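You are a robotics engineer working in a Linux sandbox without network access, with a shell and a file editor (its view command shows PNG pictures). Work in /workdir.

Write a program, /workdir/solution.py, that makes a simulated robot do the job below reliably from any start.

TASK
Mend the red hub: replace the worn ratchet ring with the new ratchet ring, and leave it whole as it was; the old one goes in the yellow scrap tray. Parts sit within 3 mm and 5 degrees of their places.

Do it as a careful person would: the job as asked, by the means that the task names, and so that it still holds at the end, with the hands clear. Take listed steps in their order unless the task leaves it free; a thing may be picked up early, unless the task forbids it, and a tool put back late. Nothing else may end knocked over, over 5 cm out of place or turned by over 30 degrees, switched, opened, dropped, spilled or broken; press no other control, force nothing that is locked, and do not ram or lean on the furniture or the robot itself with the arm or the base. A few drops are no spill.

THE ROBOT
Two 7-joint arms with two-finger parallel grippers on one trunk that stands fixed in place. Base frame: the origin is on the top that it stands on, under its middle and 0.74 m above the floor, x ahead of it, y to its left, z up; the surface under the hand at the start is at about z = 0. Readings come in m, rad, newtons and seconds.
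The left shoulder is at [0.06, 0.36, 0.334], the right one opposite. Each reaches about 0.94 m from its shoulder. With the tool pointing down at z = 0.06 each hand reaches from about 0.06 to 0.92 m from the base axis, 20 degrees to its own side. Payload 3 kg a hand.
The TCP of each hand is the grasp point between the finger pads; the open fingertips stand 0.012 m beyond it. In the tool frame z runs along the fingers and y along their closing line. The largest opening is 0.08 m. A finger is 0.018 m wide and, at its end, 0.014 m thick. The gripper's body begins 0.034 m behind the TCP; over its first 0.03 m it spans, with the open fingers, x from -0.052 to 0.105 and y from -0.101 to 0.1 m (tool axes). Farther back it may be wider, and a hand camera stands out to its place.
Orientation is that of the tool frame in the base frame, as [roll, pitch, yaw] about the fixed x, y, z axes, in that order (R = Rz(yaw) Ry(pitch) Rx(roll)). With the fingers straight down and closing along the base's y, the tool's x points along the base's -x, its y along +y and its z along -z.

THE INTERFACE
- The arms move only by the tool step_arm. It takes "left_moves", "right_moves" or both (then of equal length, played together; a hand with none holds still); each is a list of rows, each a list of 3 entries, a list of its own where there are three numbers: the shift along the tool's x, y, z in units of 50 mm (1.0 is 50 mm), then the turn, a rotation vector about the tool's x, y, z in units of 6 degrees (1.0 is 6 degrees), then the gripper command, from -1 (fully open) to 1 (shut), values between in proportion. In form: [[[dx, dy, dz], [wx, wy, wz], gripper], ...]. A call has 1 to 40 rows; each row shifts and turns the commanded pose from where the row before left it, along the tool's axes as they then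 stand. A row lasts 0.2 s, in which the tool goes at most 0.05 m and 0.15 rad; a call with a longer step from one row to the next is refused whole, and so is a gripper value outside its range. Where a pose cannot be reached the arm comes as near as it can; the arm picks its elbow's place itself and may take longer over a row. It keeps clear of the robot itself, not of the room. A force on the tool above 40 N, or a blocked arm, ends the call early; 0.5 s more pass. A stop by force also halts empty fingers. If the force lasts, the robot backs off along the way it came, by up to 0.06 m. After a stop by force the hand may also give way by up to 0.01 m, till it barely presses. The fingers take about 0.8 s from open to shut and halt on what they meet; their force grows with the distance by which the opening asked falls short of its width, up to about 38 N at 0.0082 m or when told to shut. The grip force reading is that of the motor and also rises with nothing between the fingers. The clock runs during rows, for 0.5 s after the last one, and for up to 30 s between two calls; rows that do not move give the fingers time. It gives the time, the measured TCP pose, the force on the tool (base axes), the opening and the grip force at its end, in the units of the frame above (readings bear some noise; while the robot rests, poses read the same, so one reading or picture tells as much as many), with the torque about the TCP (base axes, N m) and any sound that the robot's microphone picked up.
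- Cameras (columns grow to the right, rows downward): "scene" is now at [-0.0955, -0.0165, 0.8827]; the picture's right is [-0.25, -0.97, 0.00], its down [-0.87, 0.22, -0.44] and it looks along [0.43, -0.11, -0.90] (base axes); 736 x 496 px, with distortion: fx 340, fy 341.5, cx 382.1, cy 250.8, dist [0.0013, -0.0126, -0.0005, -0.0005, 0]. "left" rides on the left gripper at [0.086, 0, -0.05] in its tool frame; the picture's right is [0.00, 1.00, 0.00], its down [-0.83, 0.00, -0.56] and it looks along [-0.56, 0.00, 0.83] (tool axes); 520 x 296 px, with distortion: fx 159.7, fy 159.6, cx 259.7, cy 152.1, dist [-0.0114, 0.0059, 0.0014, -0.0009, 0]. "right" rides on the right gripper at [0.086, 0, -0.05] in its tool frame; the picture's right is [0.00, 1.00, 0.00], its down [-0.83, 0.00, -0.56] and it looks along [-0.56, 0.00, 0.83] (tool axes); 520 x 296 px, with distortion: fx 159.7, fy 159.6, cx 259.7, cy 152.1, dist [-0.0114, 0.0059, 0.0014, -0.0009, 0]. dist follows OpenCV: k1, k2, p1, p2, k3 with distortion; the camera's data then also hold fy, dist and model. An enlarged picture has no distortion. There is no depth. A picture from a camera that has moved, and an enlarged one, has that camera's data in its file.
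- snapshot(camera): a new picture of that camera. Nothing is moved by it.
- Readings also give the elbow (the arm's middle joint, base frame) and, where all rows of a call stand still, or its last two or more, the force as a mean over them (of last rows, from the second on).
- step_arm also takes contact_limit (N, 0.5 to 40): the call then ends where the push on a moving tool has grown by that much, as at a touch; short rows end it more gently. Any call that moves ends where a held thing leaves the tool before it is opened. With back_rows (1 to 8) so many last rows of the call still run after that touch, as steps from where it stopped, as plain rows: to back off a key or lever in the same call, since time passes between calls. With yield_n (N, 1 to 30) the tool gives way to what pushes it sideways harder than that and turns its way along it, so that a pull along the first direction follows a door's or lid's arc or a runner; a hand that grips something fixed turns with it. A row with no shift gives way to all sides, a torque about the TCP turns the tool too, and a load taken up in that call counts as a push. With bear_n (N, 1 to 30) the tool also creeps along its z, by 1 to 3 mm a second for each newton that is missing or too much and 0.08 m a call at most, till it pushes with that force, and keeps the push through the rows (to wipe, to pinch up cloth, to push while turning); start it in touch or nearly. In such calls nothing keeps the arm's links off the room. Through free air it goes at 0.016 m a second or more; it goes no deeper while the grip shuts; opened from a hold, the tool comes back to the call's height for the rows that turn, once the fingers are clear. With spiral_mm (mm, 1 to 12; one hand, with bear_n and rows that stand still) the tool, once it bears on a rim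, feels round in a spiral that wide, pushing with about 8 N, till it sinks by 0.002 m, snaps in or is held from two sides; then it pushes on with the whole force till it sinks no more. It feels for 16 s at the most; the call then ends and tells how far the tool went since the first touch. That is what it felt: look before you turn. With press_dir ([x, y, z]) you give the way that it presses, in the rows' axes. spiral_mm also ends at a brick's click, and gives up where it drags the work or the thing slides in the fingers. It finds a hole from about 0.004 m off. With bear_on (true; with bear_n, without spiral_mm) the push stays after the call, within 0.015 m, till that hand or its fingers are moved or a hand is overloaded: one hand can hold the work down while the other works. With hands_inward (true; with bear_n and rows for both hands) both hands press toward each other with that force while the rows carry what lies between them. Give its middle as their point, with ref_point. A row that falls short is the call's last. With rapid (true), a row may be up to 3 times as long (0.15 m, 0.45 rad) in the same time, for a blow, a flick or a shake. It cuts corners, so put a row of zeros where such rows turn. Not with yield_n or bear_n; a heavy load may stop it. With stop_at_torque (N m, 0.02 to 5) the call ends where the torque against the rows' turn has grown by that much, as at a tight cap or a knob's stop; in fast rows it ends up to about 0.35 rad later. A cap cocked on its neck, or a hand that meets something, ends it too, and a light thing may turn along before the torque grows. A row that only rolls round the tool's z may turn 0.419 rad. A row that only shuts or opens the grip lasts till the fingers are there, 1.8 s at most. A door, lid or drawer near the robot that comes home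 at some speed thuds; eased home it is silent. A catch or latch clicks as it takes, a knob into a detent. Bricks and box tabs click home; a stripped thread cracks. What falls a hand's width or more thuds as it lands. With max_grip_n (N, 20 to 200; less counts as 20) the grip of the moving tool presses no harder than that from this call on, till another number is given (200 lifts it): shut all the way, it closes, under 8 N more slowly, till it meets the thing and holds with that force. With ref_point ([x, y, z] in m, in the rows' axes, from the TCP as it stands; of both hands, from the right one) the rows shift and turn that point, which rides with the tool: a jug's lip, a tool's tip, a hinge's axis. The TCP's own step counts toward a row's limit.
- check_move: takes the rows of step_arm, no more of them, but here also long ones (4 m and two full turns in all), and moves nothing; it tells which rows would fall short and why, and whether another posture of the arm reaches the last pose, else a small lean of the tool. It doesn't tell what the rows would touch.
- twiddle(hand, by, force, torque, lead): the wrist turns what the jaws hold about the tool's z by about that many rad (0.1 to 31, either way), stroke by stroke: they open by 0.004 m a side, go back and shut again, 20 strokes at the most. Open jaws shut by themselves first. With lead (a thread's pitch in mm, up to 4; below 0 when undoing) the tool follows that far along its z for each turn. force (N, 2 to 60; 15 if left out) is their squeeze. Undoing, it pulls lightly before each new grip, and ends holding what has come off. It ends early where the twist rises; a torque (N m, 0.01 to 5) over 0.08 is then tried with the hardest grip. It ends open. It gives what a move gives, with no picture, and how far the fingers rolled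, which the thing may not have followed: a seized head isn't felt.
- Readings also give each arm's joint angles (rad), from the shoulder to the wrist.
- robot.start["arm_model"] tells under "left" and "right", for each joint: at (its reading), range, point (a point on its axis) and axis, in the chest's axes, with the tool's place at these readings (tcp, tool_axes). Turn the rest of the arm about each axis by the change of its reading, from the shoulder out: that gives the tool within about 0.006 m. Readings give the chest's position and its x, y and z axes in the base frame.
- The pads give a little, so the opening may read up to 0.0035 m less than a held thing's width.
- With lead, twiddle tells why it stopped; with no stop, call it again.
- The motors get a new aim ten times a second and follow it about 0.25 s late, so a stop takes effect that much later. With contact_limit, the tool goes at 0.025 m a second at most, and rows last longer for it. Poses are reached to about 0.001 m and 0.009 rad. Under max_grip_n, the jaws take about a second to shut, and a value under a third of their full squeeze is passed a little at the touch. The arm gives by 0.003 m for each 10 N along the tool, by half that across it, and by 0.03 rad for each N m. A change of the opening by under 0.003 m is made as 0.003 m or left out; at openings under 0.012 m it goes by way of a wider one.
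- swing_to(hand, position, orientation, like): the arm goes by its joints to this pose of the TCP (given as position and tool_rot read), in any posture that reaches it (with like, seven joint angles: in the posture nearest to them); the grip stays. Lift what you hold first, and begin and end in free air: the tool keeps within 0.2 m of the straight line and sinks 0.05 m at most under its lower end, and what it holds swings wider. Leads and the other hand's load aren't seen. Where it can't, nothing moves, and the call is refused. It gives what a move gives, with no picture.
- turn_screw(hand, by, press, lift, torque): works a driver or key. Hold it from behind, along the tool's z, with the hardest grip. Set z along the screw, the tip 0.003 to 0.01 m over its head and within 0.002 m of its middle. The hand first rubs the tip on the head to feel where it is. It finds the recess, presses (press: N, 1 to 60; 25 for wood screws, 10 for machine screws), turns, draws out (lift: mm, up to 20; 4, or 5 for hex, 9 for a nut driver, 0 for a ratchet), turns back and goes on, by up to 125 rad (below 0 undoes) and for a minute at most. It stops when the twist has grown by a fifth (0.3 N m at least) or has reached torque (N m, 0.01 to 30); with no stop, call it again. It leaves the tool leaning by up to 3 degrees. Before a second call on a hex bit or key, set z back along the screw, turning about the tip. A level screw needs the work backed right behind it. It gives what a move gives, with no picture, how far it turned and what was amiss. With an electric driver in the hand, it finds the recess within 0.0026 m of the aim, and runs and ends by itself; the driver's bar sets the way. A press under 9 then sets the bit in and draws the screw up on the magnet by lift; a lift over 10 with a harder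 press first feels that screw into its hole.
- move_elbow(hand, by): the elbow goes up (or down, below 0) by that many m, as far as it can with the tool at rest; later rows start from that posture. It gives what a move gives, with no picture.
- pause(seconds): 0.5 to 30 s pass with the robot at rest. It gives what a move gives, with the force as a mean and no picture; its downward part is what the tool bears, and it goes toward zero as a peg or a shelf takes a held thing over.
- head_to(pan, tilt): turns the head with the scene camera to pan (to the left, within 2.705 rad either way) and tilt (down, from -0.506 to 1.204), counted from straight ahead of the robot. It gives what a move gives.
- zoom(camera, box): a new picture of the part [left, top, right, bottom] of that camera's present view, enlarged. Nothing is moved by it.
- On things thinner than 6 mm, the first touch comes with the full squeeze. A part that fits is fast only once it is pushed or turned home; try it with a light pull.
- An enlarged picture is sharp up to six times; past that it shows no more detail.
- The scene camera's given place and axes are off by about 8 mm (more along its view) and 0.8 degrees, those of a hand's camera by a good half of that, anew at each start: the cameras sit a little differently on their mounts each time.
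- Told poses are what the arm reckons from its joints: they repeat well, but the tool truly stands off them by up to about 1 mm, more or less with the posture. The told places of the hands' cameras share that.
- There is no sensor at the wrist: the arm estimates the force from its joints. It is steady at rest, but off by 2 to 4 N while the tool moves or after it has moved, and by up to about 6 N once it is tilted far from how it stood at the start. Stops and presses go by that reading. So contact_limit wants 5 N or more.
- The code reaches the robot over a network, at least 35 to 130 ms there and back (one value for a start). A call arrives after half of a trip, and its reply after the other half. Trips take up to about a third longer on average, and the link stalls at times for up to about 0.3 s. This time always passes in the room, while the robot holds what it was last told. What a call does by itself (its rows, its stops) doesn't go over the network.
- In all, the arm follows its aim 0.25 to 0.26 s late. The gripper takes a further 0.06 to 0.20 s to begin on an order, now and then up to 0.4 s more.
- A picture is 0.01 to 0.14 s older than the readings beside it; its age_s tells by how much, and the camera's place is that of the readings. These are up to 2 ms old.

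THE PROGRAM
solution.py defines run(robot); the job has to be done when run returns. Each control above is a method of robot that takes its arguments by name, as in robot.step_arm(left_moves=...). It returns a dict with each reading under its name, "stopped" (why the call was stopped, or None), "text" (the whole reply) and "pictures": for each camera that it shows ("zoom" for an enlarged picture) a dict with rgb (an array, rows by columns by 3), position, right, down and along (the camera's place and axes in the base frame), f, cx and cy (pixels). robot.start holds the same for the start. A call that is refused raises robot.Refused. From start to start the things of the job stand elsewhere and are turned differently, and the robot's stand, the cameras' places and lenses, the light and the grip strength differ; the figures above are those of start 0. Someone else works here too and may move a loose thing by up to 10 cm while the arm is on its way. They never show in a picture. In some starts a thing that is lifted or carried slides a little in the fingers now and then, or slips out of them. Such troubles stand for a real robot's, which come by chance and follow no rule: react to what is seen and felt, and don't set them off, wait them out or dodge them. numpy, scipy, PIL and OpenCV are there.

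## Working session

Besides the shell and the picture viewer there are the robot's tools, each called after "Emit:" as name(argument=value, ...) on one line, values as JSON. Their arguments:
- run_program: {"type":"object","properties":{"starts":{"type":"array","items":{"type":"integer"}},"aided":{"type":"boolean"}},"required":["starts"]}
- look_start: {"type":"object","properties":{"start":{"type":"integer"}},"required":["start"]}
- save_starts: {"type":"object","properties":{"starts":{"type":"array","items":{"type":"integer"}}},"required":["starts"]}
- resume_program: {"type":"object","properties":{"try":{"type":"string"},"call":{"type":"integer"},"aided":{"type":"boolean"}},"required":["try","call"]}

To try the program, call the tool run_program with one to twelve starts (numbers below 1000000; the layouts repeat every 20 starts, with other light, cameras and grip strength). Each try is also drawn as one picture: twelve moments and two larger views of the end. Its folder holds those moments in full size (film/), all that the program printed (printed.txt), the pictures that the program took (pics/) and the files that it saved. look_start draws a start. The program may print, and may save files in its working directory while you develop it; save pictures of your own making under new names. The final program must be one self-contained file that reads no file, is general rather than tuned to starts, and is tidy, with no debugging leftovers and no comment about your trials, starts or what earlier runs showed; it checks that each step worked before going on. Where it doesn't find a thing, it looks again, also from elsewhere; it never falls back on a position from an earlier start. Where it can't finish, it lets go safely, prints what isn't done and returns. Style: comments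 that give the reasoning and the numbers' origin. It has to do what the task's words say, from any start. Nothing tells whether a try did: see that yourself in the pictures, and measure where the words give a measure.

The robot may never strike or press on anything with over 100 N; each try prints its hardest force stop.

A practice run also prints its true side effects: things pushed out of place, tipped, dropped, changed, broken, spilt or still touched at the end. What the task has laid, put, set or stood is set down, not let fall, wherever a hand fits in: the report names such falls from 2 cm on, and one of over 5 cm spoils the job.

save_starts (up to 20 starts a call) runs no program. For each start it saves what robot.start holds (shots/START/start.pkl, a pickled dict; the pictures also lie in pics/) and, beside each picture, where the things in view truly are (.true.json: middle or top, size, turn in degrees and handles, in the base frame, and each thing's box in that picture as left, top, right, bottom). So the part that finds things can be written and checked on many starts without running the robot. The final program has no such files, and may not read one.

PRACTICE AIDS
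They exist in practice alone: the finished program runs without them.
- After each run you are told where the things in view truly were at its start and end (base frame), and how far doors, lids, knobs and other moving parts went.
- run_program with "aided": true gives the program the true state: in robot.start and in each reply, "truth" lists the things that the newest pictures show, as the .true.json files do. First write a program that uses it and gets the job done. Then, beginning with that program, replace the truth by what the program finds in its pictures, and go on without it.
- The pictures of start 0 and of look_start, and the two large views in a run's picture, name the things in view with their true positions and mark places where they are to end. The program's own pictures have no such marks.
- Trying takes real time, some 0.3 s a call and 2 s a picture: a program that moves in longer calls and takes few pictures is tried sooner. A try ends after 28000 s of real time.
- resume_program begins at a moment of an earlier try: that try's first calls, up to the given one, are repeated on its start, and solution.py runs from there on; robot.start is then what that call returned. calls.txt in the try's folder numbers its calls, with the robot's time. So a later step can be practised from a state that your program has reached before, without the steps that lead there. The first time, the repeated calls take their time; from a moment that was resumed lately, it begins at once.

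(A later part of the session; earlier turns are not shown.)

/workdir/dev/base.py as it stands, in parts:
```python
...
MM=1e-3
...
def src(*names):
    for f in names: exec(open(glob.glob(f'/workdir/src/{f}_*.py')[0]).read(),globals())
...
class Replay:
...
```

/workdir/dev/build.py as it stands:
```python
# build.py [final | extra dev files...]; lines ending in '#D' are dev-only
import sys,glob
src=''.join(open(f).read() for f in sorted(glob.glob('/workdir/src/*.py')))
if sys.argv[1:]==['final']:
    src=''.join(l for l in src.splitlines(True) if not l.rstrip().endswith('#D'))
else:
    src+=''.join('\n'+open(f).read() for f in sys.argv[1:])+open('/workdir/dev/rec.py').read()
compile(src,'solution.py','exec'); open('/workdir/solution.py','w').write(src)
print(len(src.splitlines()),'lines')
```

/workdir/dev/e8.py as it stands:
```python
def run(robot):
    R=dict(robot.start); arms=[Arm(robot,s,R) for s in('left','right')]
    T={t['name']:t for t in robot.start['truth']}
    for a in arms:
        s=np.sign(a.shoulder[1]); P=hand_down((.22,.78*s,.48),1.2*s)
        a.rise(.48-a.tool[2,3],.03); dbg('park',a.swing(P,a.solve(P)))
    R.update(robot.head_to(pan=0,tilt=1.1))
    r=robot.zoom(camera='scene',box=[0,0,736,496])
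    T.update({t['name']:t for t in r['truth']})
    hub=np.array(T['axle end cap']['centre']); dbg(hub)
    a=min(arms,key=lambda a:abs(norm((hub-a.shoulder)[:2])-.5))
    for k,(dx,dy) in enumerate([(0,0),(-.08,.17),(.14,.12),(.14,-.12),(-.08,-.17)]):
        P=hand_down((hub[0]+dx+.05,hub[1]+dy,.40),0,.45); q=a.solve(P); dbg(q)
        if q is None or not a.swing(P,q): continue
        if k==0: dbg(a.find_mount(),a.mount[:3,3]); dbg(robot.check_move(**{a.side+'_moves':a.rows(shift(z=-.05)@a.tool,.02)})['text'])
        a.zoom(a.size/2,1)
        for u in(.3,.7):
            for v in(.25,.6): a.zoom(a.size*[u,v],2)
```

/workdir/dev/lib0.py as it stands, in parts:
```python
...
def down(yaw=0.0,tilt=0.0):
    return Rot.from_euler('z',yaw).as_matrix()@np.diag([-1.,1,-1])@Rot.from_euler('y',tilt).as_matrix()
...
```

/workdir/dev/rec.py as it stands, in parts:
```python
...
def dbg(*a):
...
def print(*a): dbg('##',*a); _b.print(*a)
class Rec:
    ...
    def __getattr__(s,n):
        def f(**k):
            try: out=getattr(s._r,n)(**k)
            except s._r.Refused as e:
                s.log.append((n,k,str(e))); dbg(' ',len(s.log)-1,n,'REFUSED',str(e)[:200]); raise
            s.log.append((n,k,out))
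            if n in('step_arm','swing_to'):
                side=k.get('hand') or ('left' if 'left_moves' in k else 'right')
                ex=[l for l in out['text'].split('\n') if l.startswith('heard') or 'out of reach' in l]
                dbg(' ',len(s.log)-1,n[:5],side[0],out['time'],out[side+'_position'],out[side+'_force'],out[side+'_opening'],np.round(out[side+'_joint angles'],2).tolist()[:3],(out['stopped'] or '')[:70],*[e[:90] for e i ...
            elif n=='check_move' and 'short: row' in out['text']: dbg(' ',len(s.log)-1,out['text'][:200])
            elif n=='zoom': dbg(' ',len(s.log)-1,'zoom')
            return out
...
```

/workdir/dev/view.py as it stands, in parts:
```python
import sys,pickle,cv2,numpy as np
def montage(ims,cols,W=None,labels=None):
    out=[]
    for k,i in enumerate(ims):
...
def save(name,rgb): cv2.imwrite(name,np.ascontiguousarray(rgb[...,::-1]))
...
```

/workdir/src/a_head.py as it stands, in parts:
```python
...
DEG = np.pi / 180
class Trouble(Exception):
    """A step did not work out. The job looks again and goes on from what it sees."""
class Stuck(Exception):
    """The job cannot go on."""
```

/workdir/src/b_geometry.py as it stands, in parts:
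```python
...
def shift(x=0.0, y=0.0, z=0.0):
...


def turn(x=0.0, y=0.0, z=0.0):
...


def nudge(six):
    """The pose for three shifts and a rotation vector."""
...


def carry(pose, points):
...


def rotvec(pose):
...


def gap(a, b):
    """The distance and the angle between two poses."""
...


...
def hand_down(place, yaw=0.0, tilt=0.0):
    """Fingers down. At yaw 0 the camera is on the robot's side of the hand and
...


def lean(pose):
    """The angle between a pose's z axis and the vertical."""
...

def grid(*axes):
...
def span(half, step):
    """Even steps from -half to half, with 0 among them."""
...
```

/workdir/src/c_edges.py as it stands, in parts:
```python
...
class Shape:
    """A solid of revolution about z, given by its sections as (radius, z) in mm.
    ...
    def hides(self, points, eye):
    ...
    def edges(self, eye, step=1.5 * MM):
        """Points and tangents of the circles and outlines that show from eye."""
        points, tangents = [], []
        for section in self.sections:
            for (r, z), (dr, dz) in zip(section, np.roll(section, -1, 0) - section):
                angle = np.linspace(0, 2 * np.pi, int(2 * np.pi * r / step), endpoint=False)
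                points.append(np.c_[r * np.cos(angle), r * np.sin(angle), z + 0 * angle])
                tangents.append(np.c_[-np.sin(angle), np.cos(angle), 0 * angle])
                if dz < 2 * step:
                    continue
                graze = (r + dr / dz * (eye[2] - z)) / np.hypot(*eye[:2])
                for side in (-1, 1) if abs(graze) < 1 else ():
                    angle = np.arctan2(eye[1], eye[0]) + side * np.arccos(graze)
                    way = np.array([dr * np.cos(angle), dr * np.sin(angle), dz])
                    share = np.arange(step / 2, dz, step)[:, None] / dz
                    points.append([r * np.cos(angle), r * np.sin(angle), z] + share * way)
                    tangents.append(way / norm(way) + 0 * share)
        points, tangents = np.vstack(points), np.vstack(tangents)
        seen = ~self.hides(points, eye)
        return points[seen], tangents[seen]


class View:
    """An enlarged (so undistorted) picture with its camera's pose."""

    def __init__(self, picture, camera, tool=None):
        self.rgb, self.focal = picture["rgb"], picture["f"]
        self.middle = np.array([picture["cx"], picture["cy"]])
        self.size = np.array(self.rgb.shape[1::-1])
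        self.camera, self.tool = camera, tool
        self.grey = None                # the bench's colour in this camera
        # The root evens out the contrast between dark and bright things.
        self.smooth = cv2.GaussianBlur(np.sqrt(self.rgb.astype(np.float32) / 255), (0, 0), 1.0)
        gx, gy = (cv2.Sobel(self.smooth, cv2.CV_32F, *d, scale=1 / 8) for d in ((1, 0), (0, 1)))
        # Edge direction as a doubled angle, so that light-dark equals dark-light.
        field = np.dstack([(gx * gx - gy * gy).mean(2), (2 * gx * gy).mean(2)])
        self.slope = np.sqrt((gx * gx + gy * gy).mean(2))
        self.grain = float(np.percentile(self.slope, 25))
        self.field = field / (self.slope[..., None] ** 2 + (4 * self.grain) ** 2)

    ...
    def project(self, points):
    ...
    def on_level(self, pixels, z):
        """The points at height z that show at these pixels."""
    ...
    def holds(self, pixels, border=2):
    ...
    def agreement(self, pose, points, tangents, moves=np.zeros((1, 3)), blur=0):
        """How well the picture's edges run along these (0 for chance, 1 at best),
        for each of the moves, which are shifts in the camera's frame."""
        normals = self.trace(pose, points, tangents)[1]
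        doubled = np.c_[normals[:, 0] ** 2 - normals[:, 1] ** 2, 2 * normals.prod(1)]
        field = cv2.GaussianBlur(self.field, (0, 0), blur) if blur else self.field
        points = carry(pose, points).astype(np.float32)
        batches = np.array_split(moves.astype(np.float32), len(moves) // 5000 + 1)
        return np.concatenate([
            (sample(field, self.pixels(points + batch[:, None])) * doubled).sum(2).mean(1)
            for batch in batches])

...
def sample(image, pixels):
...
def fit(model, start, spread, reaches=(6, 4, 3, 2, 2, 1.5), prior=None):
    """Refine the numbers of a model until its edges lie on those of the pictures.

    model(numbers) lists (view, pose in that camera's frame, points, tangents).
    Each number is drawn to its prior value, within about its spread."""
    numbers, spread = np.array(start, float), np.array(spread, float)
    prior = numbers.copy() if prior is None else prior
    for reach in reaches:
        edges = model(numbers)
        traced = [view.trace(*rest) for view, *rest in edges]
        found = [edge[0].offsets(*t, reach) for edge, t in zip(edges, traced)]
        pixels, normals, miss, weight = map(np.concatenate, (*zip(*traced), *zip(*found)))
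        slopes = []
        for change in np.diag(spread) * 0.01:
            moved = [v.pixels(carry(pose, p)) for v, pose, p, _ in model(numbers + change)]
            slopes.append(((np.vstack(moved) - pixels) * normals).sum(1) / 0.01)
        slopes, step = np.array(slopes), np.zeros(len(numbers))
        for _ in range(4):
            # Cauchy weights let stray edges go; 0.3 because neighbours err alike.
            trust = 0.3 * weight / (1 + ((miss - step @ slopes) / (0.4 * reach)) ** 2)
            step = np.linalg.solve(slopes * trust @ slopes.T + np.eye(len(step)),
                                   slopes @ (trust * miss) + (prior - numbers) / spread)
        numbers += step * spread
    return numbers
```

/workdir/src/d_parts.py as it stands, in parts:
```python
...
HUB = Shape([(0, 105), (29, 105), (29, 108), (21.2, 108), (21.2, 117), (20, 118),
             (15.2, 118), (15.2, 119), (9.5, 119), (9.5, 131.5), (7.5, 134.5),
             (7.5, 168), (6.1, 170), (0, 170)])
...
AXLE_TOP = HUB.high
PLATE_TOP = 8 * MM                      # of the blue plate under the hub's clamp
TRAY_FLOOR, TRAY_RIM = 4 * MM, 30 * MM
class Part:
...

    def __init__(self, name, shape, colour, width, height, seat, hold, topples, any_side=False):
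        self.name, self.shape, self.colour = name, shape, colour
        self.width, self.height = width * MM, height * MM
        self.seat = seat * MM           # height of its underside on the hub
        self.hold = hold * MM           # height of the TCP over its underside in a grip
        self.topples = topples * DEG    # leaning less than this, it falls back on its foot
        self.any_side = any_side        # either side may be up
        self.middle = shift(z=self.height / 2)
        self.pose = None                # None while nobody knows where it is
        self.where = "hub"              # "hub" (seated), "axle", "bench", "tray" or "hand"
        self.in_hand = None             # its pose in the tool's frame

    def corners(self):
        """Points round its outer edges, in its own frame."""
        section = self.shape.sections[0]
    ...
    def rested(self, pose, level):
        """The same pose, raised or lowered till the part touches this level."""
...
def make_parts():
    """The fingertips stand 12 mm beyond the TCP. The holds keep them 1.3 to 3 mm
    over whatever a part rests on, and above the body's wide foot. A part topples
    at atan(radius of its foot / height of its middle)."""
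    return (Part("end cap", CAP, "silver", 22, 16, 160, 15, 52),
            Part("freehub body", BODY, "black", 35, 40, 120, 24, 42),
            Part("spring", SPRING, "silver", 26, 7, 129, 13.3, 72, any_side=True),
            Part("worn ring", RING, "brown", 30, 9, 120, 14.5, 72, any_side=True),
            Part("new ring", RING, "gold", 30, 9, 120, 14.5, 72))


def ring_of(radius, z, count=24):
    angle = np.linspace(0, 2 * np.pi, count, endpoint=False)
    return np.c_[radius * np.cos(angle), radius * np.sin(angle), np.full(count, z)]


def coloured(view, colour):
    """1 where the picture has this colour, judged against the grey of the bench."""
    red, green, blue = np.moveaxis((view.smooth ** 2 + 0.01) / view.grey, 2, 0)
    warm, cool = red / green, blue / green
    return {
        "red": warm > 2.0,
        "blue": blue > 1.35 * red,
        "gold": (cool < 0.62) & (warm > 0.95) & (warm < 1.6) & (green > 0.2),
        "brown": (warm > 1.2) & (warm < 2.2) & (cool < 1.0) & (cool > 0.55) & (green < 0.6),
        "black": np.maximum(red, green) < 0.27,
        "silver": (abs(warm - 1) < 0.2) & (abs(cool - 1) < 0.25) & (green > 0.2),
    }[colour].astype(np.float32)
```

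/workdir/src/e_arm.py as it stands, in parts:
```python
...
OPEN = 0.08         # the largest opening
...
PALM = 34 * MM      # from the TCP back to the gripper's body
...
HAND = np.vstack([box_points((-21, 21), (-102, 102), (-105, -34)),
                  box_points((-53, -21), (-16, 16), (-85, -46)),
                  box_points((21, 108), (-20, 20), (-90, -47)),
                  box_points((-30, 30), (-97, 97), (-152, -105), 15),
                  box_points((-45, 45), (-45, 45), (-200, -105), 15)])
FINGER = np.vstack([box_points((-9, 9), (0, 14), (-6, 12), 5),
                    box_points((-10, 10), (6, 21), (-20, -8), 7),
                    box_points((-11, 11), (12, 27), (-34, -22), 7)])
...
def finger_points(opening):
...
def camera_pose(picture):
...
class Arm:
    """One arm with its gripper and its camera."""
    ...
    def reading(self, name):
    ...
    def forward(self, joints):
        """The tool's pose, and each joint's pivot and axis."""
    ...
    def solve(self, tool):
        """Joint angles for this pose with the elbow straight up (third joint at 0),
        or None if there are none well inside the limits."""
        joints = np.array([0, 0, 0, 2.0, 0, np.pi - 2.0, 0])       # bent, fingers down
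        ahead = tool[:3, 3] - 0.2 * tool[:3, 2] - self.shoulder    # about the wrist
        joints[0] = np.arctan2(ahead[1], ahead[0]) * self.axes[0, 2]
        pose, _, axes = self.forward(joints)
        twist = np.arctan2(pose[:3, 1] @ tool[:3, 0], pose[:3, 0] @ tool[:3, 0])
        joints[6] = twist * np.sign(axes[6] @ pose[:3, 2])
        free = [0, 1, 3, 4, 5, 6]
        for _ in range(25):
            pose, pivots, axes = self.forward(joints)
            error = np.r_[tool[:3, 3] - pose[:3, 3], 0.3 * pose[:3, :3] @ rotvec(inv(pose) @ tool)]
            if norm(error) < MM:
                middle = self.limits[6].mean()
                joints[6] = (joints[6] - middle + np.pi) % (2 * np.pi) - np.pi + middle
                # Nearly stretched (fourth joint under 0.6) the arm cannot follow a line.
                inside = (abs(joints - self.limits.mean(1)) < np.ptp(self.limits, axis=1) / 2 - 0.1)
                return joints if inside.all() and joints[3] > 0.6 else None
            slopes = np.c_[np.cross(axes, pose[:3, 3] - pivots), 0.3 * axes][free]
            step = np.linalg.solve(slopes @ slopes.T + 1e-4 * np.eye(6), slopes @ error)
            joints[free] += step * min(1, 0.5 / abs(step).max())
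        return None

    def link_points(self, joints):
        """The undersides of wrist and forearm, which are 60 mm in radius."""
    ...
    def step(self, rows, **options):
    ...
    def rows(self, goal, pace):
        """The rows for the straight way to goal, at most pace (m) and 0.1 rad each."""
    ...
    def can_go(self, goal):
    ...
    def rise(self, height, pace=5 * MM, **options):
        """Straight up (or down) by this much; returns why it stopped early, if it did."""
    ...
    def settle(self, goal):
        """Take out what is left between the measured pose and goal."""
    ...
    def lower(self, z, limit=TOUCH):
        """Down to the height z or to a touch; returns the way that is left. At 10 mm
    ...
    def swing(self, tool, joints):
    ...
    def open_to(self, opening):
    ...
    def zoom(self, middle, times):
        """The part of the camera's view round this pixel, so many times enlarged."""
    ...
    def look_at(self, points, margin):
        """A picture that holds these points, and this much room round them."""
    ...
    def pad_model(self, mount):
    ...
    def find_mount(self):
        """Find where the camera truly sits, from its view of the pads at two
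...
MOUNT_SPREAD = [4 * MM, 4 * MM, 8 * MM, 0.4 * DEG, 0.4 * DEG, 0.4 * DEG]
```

View /workdir/m.png

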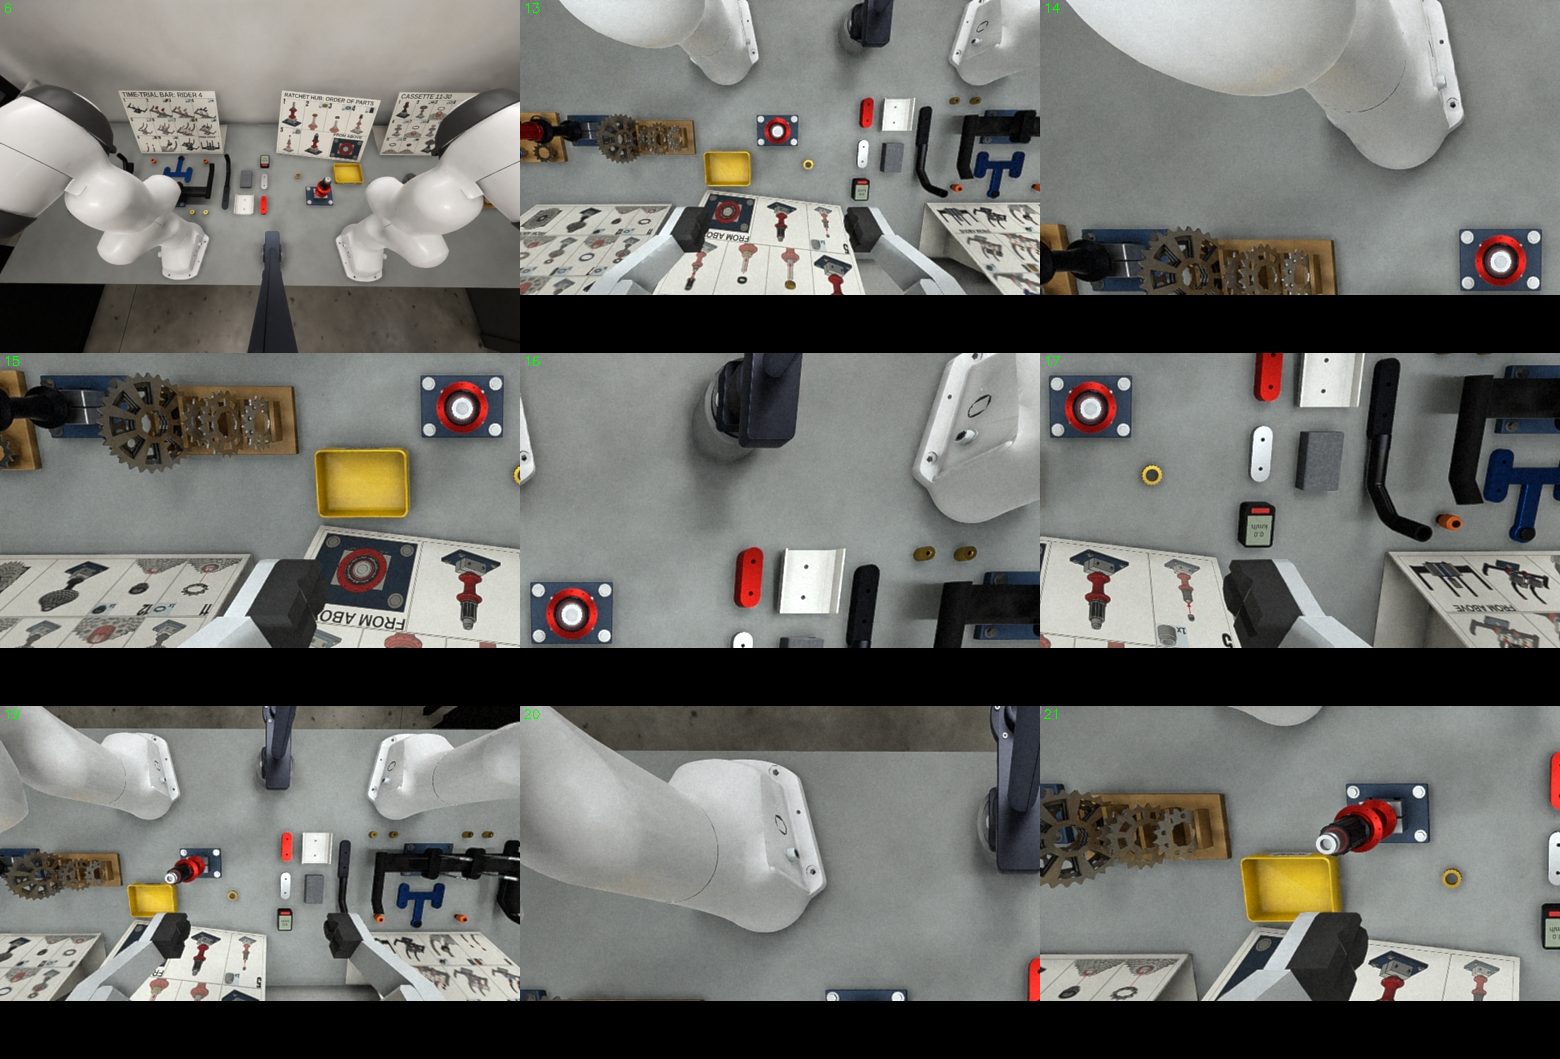

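```bash
cd /workdir && cat > src/f_bench.py <<'EOF'


# ---------------------------------------------------------------- the bench
# The cameras give no depth, but wherever a picture shows bare bench, the whole
# line of sight to it is free. Pictures from several sides thus carve out a map
# of the greatest height that anything can have at each place.

CELL = 4 * MM
CORNER = np.array([-0.1, -0.8])
CELLS = (225, 400)
LEVELS = np.array([2, 6, 10, 15, 21, 27, 33, 40, 50, 65, 80, 100, 120, 140, 160,
                   180, 200, 230, 260, 290, 330]) * MM
PLACES = (CORNER + grid(*map(np.arange, CELLS)) * CELL).reshape(*CELLS, 2)


def cell_of(points):
    cells = np.rint((np.asarray(points)[..., :2] - CORNER) / CELL).astype(int)
    return tuple(np.moveaxis(np.clip(cells, 0, np.array(CELLS) - 1), -1, 0))


def away_from(place):
    return norm(PLACES - place[:2], axis=2)


def disc(radius):
    return cv2.getStructuringElement(cv2.MORPH_ELLIPSE, (2 * int(round(radius)) + 1,) * 2)


def laid_out(view, image, z):
    """An image of this view, laid onto the map's cells at the height z."""
    lens = np.array([[view.focal, 0, view.middle[0]], [0, view.focal, view.middle[1]], [0, 0, 1]])
    cells = [[0, CELL, CORNER[0]], [CELL, 0, CORNER[1]], [0, 0, z], [0, 0, 1]]
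    return cv2.warpPerspective(image.astype(np.float32), lens @ inv(view.camera)[:3] @ cells,
                               CELLS[::-1], flags=cv2.INTER_LINEAR | cv2.WARP_INVERSE_MAP)


def mean_of(views, images, z):
    """The mean of the images over those views that show each cell."""
    count = sum(laid_out(view, np.ones(view.rgb.shape[:2]), z) for view in views)
    return sum(laid_out(*pair, z) for pair in zip(views, images)) / np.maximum(count, 1)


def peaks(image, apart, least):
    """The places of a map's highest values, best first and this far apart."""
    image = image.copy()
    while image.max() > least:
        place = PLACES[np.unravel_index(image.argmax(), CELLS)]
        image[away_from(place) < apart] = 0
        yield place


def plain(view):
    """Where a picture has no edges. Shadows are soft and do not count."""
    slope = cv2.GaussianBlur(view.slope, (0, 0), 1.0)
    return slope < 2.2 * view.grain + 0.003


def bench_grey(views):
    """The commonest colour of plain surfaces in views from above is the bench's."""
    colours = np.vstack([view.smooth[plain(view)] ** 2 + 0.01 for view in views])
    counts, bins = np.histogram(colours[:, 1], np.arange(0.1, 1, 0.04))
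    return np.median(colours[abs(colours[:, 1] - bins[counts.argmax()] - 0.02) < 0.04], axis=0)


def bare(view, known=None):
    """Where a picture shows the bench itself: large plain patches of its grey, or
    (given the cells known to be bare) plain patches that mostly lie on those."""
    tint = (view.smooth ** 2 + 0.01) / view.grey
    light = tint.mean(2)
    grey = (abs(tint / light[..., None] - 1).max(2) < 0.1) & (light > 0.15) & (light < 1.3)
    # Opened, so that no patch leaks into a grey thing through a gap in its outline.
    patches = cv2.morphologyEx((plain(view) & grey).astype(np.uint8), cv2.MORPH_OPEN, disc(2))
    count, labels, stats, _ = cv2.connectedComponentsWithStats(patches, connectivity=4)
    good = np.zeros(count, bool)
    for label in np.flatnonzero(stats[1:, cv2.CC_STAT_AREA] > 0.015 * labels.size) + 1:
        inside = labels == label
        if known is None:
            good[label] = 0.7 < np.median(light[inside]) < 1.15
        else:
            good[label] = known[cell_of(view.on_level(np.argwhere(inside)[::20, ::-1], 0))].mean() > 0.6
    return good[labels]


class Tray:
    """The yellow tray: the pose of its middle on the bench, and its half sides."""

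    def __init__(self, pose, half):
        self.pose, self.half = pose, half

    @classmethod
    def find(cls, views):
        """The largest yellow patch, if it fills a rectangle large enough for the job."""
        yellow = mean_of(views, [coloured(view, "gold") for view in views], TRAY_RIM) > 0.55
        yellow = cv2.morphologyEx(yellow.astype(np.uint8), cv2.MORPH_OPEN, disc(5))
        outlines = cv2.findContours(yellow, cv2.RETR_EXTERNAL, cv2.CHAIN_APPROX_NONE)[0]
        if not outlines:
            return None
        outline = max(outlines, key=cv2.contourArea)
        middle, sides, angle = cv2.minAreaRect(outline[:, 0, ::-1].astype(np.float32))
        if min(sides) * CELL < 0.06 or cv2.contourArea(outline) < 0.7 * np.prod(sides):
            return None
        return cls(shift(*(CORNER + np.array(middle) * CELL)) @ turn(z=angle * DEG),
                   (np.array(sides) + 1) * CELL / 2)

    def depth(self, places):
        """How far inside the rim's outer edge these places lie."""
        local = (np.asarray(places)[..., :2] - self.pose[:2, 3]) @ self.pose[:2, :2]
        return (self.half - abs(local)).min(-1)


class Bench:
    def __init__(self):
        self.free = np.zeros((len(LEVELS) - 1, *CELLS), bool)
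        self.hub = None         # pose of the hub's axis on the bench
        self.tray = None

    def carve(self, view, mask, above=0.0, cells=True):
        """The lines of sight through this mask are free down to the height above."""
        for free, z in zip(self.free, LEVELS):
            if above <= z < view.camera[2, 3] - 0.03:
                free |= (laid_out(view, mask, z) > 0.9) & cells

    def survey(self, views):
        """Start the map afresh. The plate and the tray are of known height, so
        their colours tell of free space too (near them: leaflets have colours also)."""
        self.free[:] = False
        self.tray = Tray.find(views)
        for view in views:
            self.carve(view, bare(view))
            self.carve(view, coloured(view, "blue"), PLATE_TOP, away_from(self.hub[:3, 3]) < 0.1)
            if self.tray:
                self.carve(view, coloured(view, "gold"), TRAY_RIM, self.tray.depth(PLACES) > -0.03)

    def refine(self, view):
        """A close-up trims the outlines that the survey left too wide."""
        if view.camera[2, 2] < -np.cos(45 * DEG):
            self.carve(view, bare(view, self.free[0]))

    def forget(self, place, radius):
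        """What stood here is a part, and parts are kept track of one by one."""
        self.free[:, away_from(place) < radius] = True

    def heights(self, parts=()):
        """The greatest height that anything may have in each cell."""
        heights = (~self.free * LEVELS[1:, None, None]).max(0).astype(np.float32)
        if self.tray:
            depth = self.tray.depth(PLACES)
            heights[depth > 0] = TRAY_RIM
            heights[depth > 8 * MM] = TRAY_FLOOR
        if self.hub is not None:
            # Over its flange the hub's own shape is known better than the carving shows it.
            out = away_from(self.hub[:3, 3])
            top = np.select([out < 12 * MM, out < 22 * MM], [0.177, 0.161], 0.12)
            heights = np.where(out < 0.032, top, heights)
            heights = np.where((out >= 0.032) & (out < 0.06), np.minimum(heights, 0.12), heights)
        for part in parts:
            corners = carry(part.pose, part.corners())
            outline = cv2.convexHull(np.transpose(cell_of(corners))[:, ::-1].astype(np.int32))
            covered = cv2.fillConvexPoly(np.zeros(CELLS, np.uint8), outline, 1) > 0
            heights[covered] = np.maximum(heights[covered], corners[:, 2].max())
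        return heights.astype(np.float32)


class Room:
    """Tells whether the arm fits in. The fingers are placed to the millimetre and
    move slowly near things, so they get a smaller margin than hand and wrist."""

    def __init__(self, heights, finger_margin, margin):
        self.for_fingers = cv2.dilate(heights, disc(finger_margin / CELL))
        self.for_hand = cv2.dilate(heights, disc(margin / CELL)) + margin / 2

    def takes_fingers(self, points, over=0.0):
        return (points[:, 2] - over >= self.for_fingers[cell_of(points)]).all()

    def takes(self, points):
        return (points[:, 2] >= self.for_hand[cell_of(points)]).all()
EOF
cat > t.py <<'EOF'
exec(open('dev/base.py').read());src('a','b','c','d','e','f')
exec(open('dev/e8.py').read());dbg=lambda*a:0
V=[];z0=Arm.zoom
def z(s,m,t):
    v=z0(s,m,t)
    if t==2:V.append(v)
    return v
Arm.zoom=z
ims=[];ms=[]
for s,hub in((1,(.26,-.215)),(4,(.26,-.215)),(6,(.31,-.215)),(13,(.31,-.215))):
    V.clear();run(Replay(f'010_start{s}'))
    g=bench_grey(V)
    for v in V:v.grey=g
    b=Bench();b.hub=shift(*hub);b.survey(V);print(len(V),g,np.round([v.grain for v in V[:4]],4),b.tray.pose[:2,3]*1000,b.tray.half*2000)
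    h=b.heights()
    im=cv2.applyColorMap((np.sqrt(h/.33)*255).astype('uint8'),cv2.COLORMAP_TURBO)[::-1,::-1,::-1]
    ims.append(cv2.resize(im[30:,60:360],None,fx=2,fy=2,interpolation=0))
    for v in V[0:8:3]:
        o=v.rgb.copy();m=bare(v);o[m]=o[m]*[.6,1,.6];ms.append(cv2.resize(o,(300,170)))
save('m.png',np.vstack([montage(ims,2),montage(ms,4)]))
EOF
python3 t.py && echo ok
```

```text
12 [0.54 0.56 0.55] [0. 0. 0. 0.] [ 370. -356.] [140. 104.]
12 [0.47 0.44 0.41] [0. 0. 0. 0.] [ 366. -356.] [140. 104.]
12 [0.45 0.44 0.42] [0. 0. 0. 0.] [ 418. -356.] [140. 104.]
12 [0.44 0.43 0.42] [0. 0. 0. 0.] [ 418. -354.] [136. 104.]
ok
```

View /workdir/m.png

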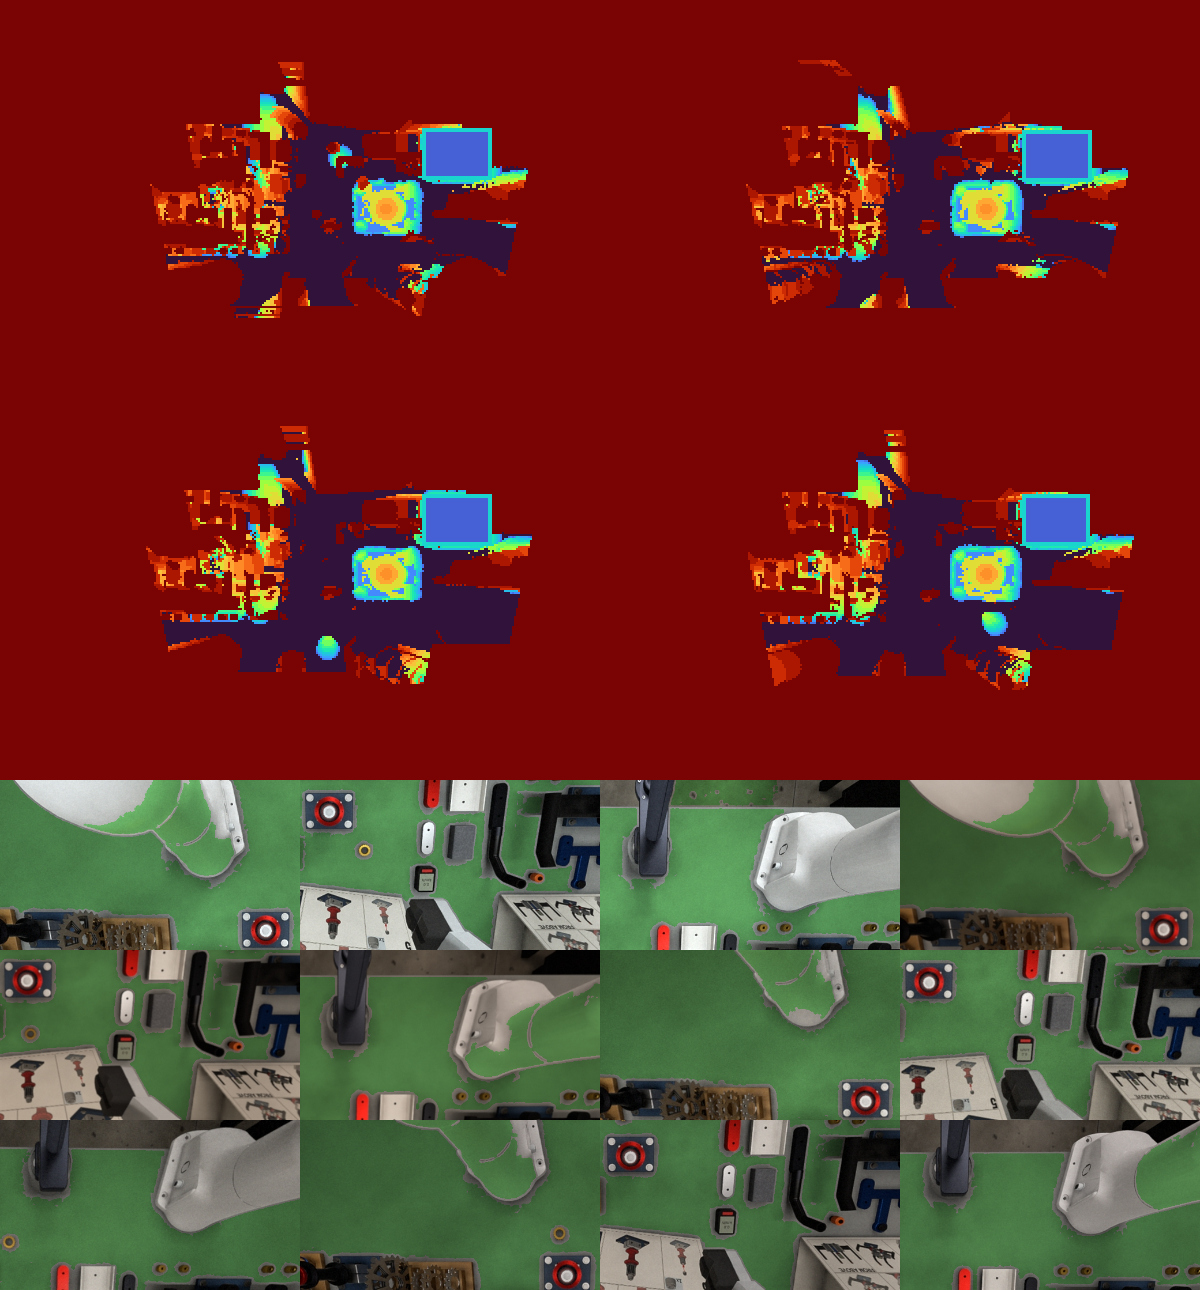

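```bash
cd /workdir && python3 - <<'EOF'
p='src/f_bench.py';s=open(p).read()
s=s.replace('''        heights = (~self.free * LEVELS[1:, None, None]).max(0).astype(np.float32)
''','''        # Things stand on the bench: what floats over two free levels is only unseen.
        clear = self.free[:-1] & self.free[1:]
        heights = np.where(clear.any(0), np.r_[0, LEVELS[1:]][clear.argmax(0)], LEVELS[-1])
        for base in self.bases:
            heights[away_from(base) < 0.09] = LEVELS[-1]
''')
s=s.replace('''    def __init__(self):
        self.free = np.zeros((len(LEVELS) - 1, *CELLS), bool)
''','''    def __init__(self, bases):
        self.free = np.zeros((len(LEVELS), *CELLS), bool)
        self.bases = bases      # of the arms, whose shaded white can pass for the bench
''')
s=s[:s.index('class Room:')]+'''class Room:
    """Tells whether the arm fits in. The fingers are placed to the millimetre and
    move slowly near things, so they get a smaller margin than hand and wrist."""

    def __init__(self, heights, finger_margin, margin):
        self.for_fingers = cv2.dilate(heights, disc(finger_margin / CELL)) - 0.5 * MM
        self.for_hand = cv2.dilate(heights, disc(margin / CELL)) + margin / 2

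    def overlap(self, fingers=np.zeros((0, 3)), hand=np.zeros((0, 3))):
        """How deep each of these points lies in things; 0 for those that are clear."""
        return np.r_[self.for_fingers[cell_of(fingers)] - fingers[:, 2],
                     self.for_hand[cell_of(hand)] - hand[:, 2]].clip(0)


def hub_likeness(views):
    """For each cell, how like the hub's axis it looks: a red flange that ends where
    it should, high over a blue plate. Flat drawings of it fail by their parallax."""
    def share(colour, radius, z):
        kernel = disc(radius / CELL) - np.pad(disc(radius / CELL - 1), 1)
        seen = mean_of(views, [coloured(view, colour) for view in views], z)
        return cv2.filter2D(seen, -1, kernel / kernel.sum())
    flange = share("red", 24 * MM, 0.108) - share("red", 40 * MM, 0.108)
    return np.sqrt(flange.clip(0) * share("blue", 40 * MM, PLATE_TOP).clip(0))
'''
open(p,'w').write(s)
p='src/c_edges.py';s=open(p).read()
s=s.replace('''        seen = ~self.hides(points, eye)
        return points[seen], tangents[seen]
''','''        seen = ~self.hides(points, eye)
        return points[seen], tangents[seen]

    def skin(self, eye):
        """Points in the middle of the faces that show from eye."""
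        middles = np.vstack([(s + np.roll(s, 1, 0)) / 2 for s in self.sections])
        points = np.vstack([ring_of(*middle) for middle in middles])
        return points[~self.hides(points, eye)]
''')
open(p,'w').write(s)
p='src/d_parts.py';s=open(p).read()
i=s.index('def ring_of');j=s.index('def coloured')
open('src/b_geometry.py','a').write('\n\n'+s[i:j].rstrip()+'\n')
s=s[:i]+s[j:]
s+='''

def edges_seen(shape, pose, view, hub, step=1.5 * MM):
    """The edges of a shape at this pose that the view shows, the hub hiding some."""
    eye = view.camera[:3, 3]
    points, tangents = shape.edges(carry(inv(pose), eye), step)
    if hub is None or norm(pose[:2, 3] - hub[:2, 3]) > 0.03:
        return points, tangents
    seen = ~HUB.hides(carry(inv(hub) @ pose, points), carry(inv(hub), eye))
    return points[seen], tangents[seen]


def seek(shape, views, guesses, moves, spread, hub=None, costs=None, blur=0.5 * MM, tries=1):
    """Try each guess at a shape's pose with each of the moves, refine the best
    few, and return the best pose with its agreement. spread holds how far that may
    shift along x, y, z and tip; costs what is taken off for each guess and move."""
    found = []
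    for number, guess in enumerate(guesses):
        score = -costs[number] if costs is not None else 0
        for view in views:
            pose = inv(view.camera) @ guess
            edges = edges_seen(shape, guess, view, hub, max(1.5 * MM, 2.5 * blur))
            pixels = round(blur * view.focal / max(pose[2, 3], 0.05), 0)
            score = score + view.agreement(pose, *edges, moves @ view.camera[:3, :3], pixels) / len(views)
        found.append((score.max(), shift(*moves[score.argmax()]) @ guess))
    found.sort(key=lambda pair: -pair[0])
    return max((refined(shape, views, pose, spread, hub) for _, pose in found[:tries]),
               key=lambda pair: pair[1])


def refined(shape, views, pose, spread, hub):
    middle = shift(z=(shape.low + shape.high) / 2)
    edges = [edges_seen(shape, pose, view, hub) for view in views]

    def moved(numbers):
        return shift(*numbers[:3]) @ pose @ middle @ turn(*numbers[3:]) @ inv(middle)

    def model(numbers):
        return [(view, inv(view.camera) @ moved(numbers), *e) for view, e in zip(views, edges)]

    numbers = fit(model, np.zeros(5), [*spread, spread[3]], reaches=(4, 3, 2, 2))
    return moved(numbers), np.mean([view.agreement(*rest) for view, *rest in model(numbers)])


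def shows(part, pose, agreement, views):
    """Whether this really is the part: its edges agree and it has its colour."""
    shares = []
    for view in views:
        skin = carry(pose, part.shape.skin(carry(inv(pose), view.camera[:3, 3])))
        shares.append(sample(coloured(view, part.colour), view.project(skin)[None]).mean())
    dbg('   shows', part.name, agreement, np.mean(shares), pose[:3, 3], lean(pose) / DEG)  #D
    return agreement > 0.3 and np.mean(shares) > 0.4
'''
open(p,'w').write(s)
p='src/c_edges.py';s=open(p).read()
s=s.replace('''        field = cv2.GaussianBlur(self.field, (0, 0), blur) if blur else self.field
''','''        if blur not in self.fields:
            self.fields[blur] = cv2.GaussianBlur(self.fields[0], (0, 0), blur)
        field = self.fields[blur]
''').replace('''self.field = field / (self.slope[..., None] ** 2 + (4 * self.grain) ** 2)''','''self.fields = {0: field / (self.slope[..., None] ** 2 + (4 * self.grain) ** 2)}''')
open(p,'w').write(s)
p='src/e_arm.py';s=open(p).read()
s=s.replace("(fourth joint under 0.6)","(fourth joint under 0.85)").replace("joints[3] > 0.6","joints[3] > 0.85")
open(p,'w').write(s)
EOF
cat > src/g_grips.py <<'EOF'


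# ---------------------------------------------------------------- grips

SPINS = np.array(sorted(range(-165, 181, 15), key=abs)) * DEG      # the least turn first
SLACK = 12 * MM         # the fingers open this much wider than a part
STANDING = 30 * DEG     # a part that leans less is gripped along its axis


def end_grips(part, pose):
    """Tool poses that take a standing part from above."""
    return [pose @ hand_down((0, 0, part.hold), spin) for spin in SPINS]


def turning_grips(part):
    """Tool poses that take a fallen part across its axis, each with the hand's tilt
    that stands it up. Near the bench the hand can tilt from about -30 to 55 degrees,
    so a part that is upside down is first laid on its side. Best first."""
    axis, fallen = part.pose[:3, 2], lean(part.pose)
    goal = 90 * DEG if fallen > 130 * DEG else 0.0
    # On its side a narrow ring stays up only if it is put down nearly square.
    allowed = 12 * DEG if goal else part.topples - 12 * DEG
    bearings = SPINS[::2] if fallen > 172 * DEG else [np.arctan2(axis[1], axis[0])]
    middle = (part.pose @ part.middle)[:3, 3]
    grips = []
    for bearing, way, tilt in itertools.product(bearings, (1, -1), np.arange(-33, 58, 3) * DEG):
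        if way * tilt < -20 * DEG:
            continue
        tool = hand_down(middle, bearing + (way < 0) * np.pi, tilt)
        for short in np.arange(0, allowed, 3 * DEG):
            last = tilt - way * (fallen - goal - short)
            grip = place_pads(part, tool, last) if -36 * DEG < last < 64 * DEG else None
            if grip is not None:
                grips.append((short + 0.1 * max(abs(tilt), abs(last)), grip, last))
                break
    return [grip[1:] for grip in sorted(grips, key=lambda grip: grip[0])]


def place_pads(part, tool, last):
    """Slide this grip till the pads hold most of the part, while fingers and hand
    stay off the bench both now and at the last tilt. None if they can't."""
    in_hand, corners = inv(tool) @ part.pose, part.corners()
    slides = grid(span(16 * MM, MM), [0], span(20 * MM, MM))
    fits = np.ones(len(slides), bool)
    for up in (tool[2, :3], hand_down((0, 0, 0), 0, last)[2, :3]):
        ground = (carry(in_hand, corners) @ up).min()
        lowest = min((FINGER @ up).min() - 1 * MM, (HAND @ up).min() - 4.5 * MM)
        fits &= slides @ up + lowest > ground
    # The pads, less their rounded rim, on the part's axis where it is as wide as its grip.
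    wall = carry(in_hand, np.linspace(*part.wall, 30)[:, None] * [0, 0, 1]) - slides[:, None]
    held = ((abs(wall[..., 0]) < 8 * MM) & (abs(wall[..., 2] - 3 * MM) < 8 * MM)).mean(1)
    held = held * np.ptp(part.wall) * fits - 0.05 * norm(wall.mean(1) - [0, 0, 3 * MM], axis=1)
    return tool @ shift(*slides[held.argmax()]) if held.max() > 4 * MM else None


def resting_poses(part, place):
    """Ways in which a part may lie at this place: standing, fallen, or propped up."""
    poses = []
    for tipped, count in ((0, 1), (180, 1), (90, 24), (20, 8), (160, 8),
                          (45, 12), (135, 12), (70, 12), (110, 12)):
        if part.any_side and tipped > 90:
            continue
        for bearing in np.linspace(0, 2 * np.pi, count, endpoint=False):
            pose = shift(*place) @ turn(z=bearing) @ turn(y=tipped * DEG) @ inv(part.middle)
            poses.append(part.rested(pose, 0))
    return poses


def levelled(pose):
    """The same pose with its z axis straight up."""
    return shift(*pose[:3, 3]) @ turn(z=np.arctan2(pose[1, 0], pose[0, 0]))
EOF
cat > src/h_job.py <<'EOF'


# ---------------------------------------------------------------- the job

HOVER = 45 * MM         # the last of the way down is made slowly, by feel
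ROOMY, TIGHT = (8 * MM, 24 * MM), (0, 8 * MM)       # margins of fingers and hand
ABOVE_HUB = 0.22        # TCP height from which the hub is looked at


class Job:
    def __init__(self, robot):
        self.robot = robot
        self.readings = dict(robot.start)
        self.arms = [Arm(robot, side, self.readings) for side in ("left", "right")]
        self.arm = None         # the arm that is out; the other one is parked
        self.bench = Bench([arm.shoulder for arm in self.arms])
        self.parts = self.cap, self.body, self.spring, self.worn, self.new = make_parts()
        self.new.where = "bench"
        self.hub_yaw = 0.0
        self.first_survey = {}

    # Getting about.

    def heights(self, without=None):
        return self.bench.heights([part for part in self.parts if part is not without
                                   and part.pose is not None and part.where in ("bench", "tray")])

    def held(self):
        return next((part for part in self.parts if part.where == "hand"), None)

    def travel(self, goal):
        """Up, across at the least height that clears everything, and down to goal."""
        arm, part = self.arm, self.held()
        load = finger_points(arm.opening)
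        if part:
            load = np.vstack([load, carry(part.in_hand, part.corners())])
        room = Room(self.heights(), 20 * MM, 24 * MM)

        def clear(joints):
            tool = arm.forward(joints)[0]
            hand = np.vstack([carry(tool, HAND), arm.link_points(joints)])
            return not room.overlap(carry(tool, load) - [0, 0, 20 * MM], hand).any()

        for z in np.arange(max(arm.tool[2, 3], goal[2, 3]), 0.56, 0.02):
            ends = [arm.solve(shift(z=z - pose[2, 3]) @ pose) for pose in (arm.tool, goal)]
            if ends[0] is None:
                ends[0] = arm.reading("joint angles") if z < arm.tool[2, 3] + MM else None
            if ends[0] is None or ends[1] is None:
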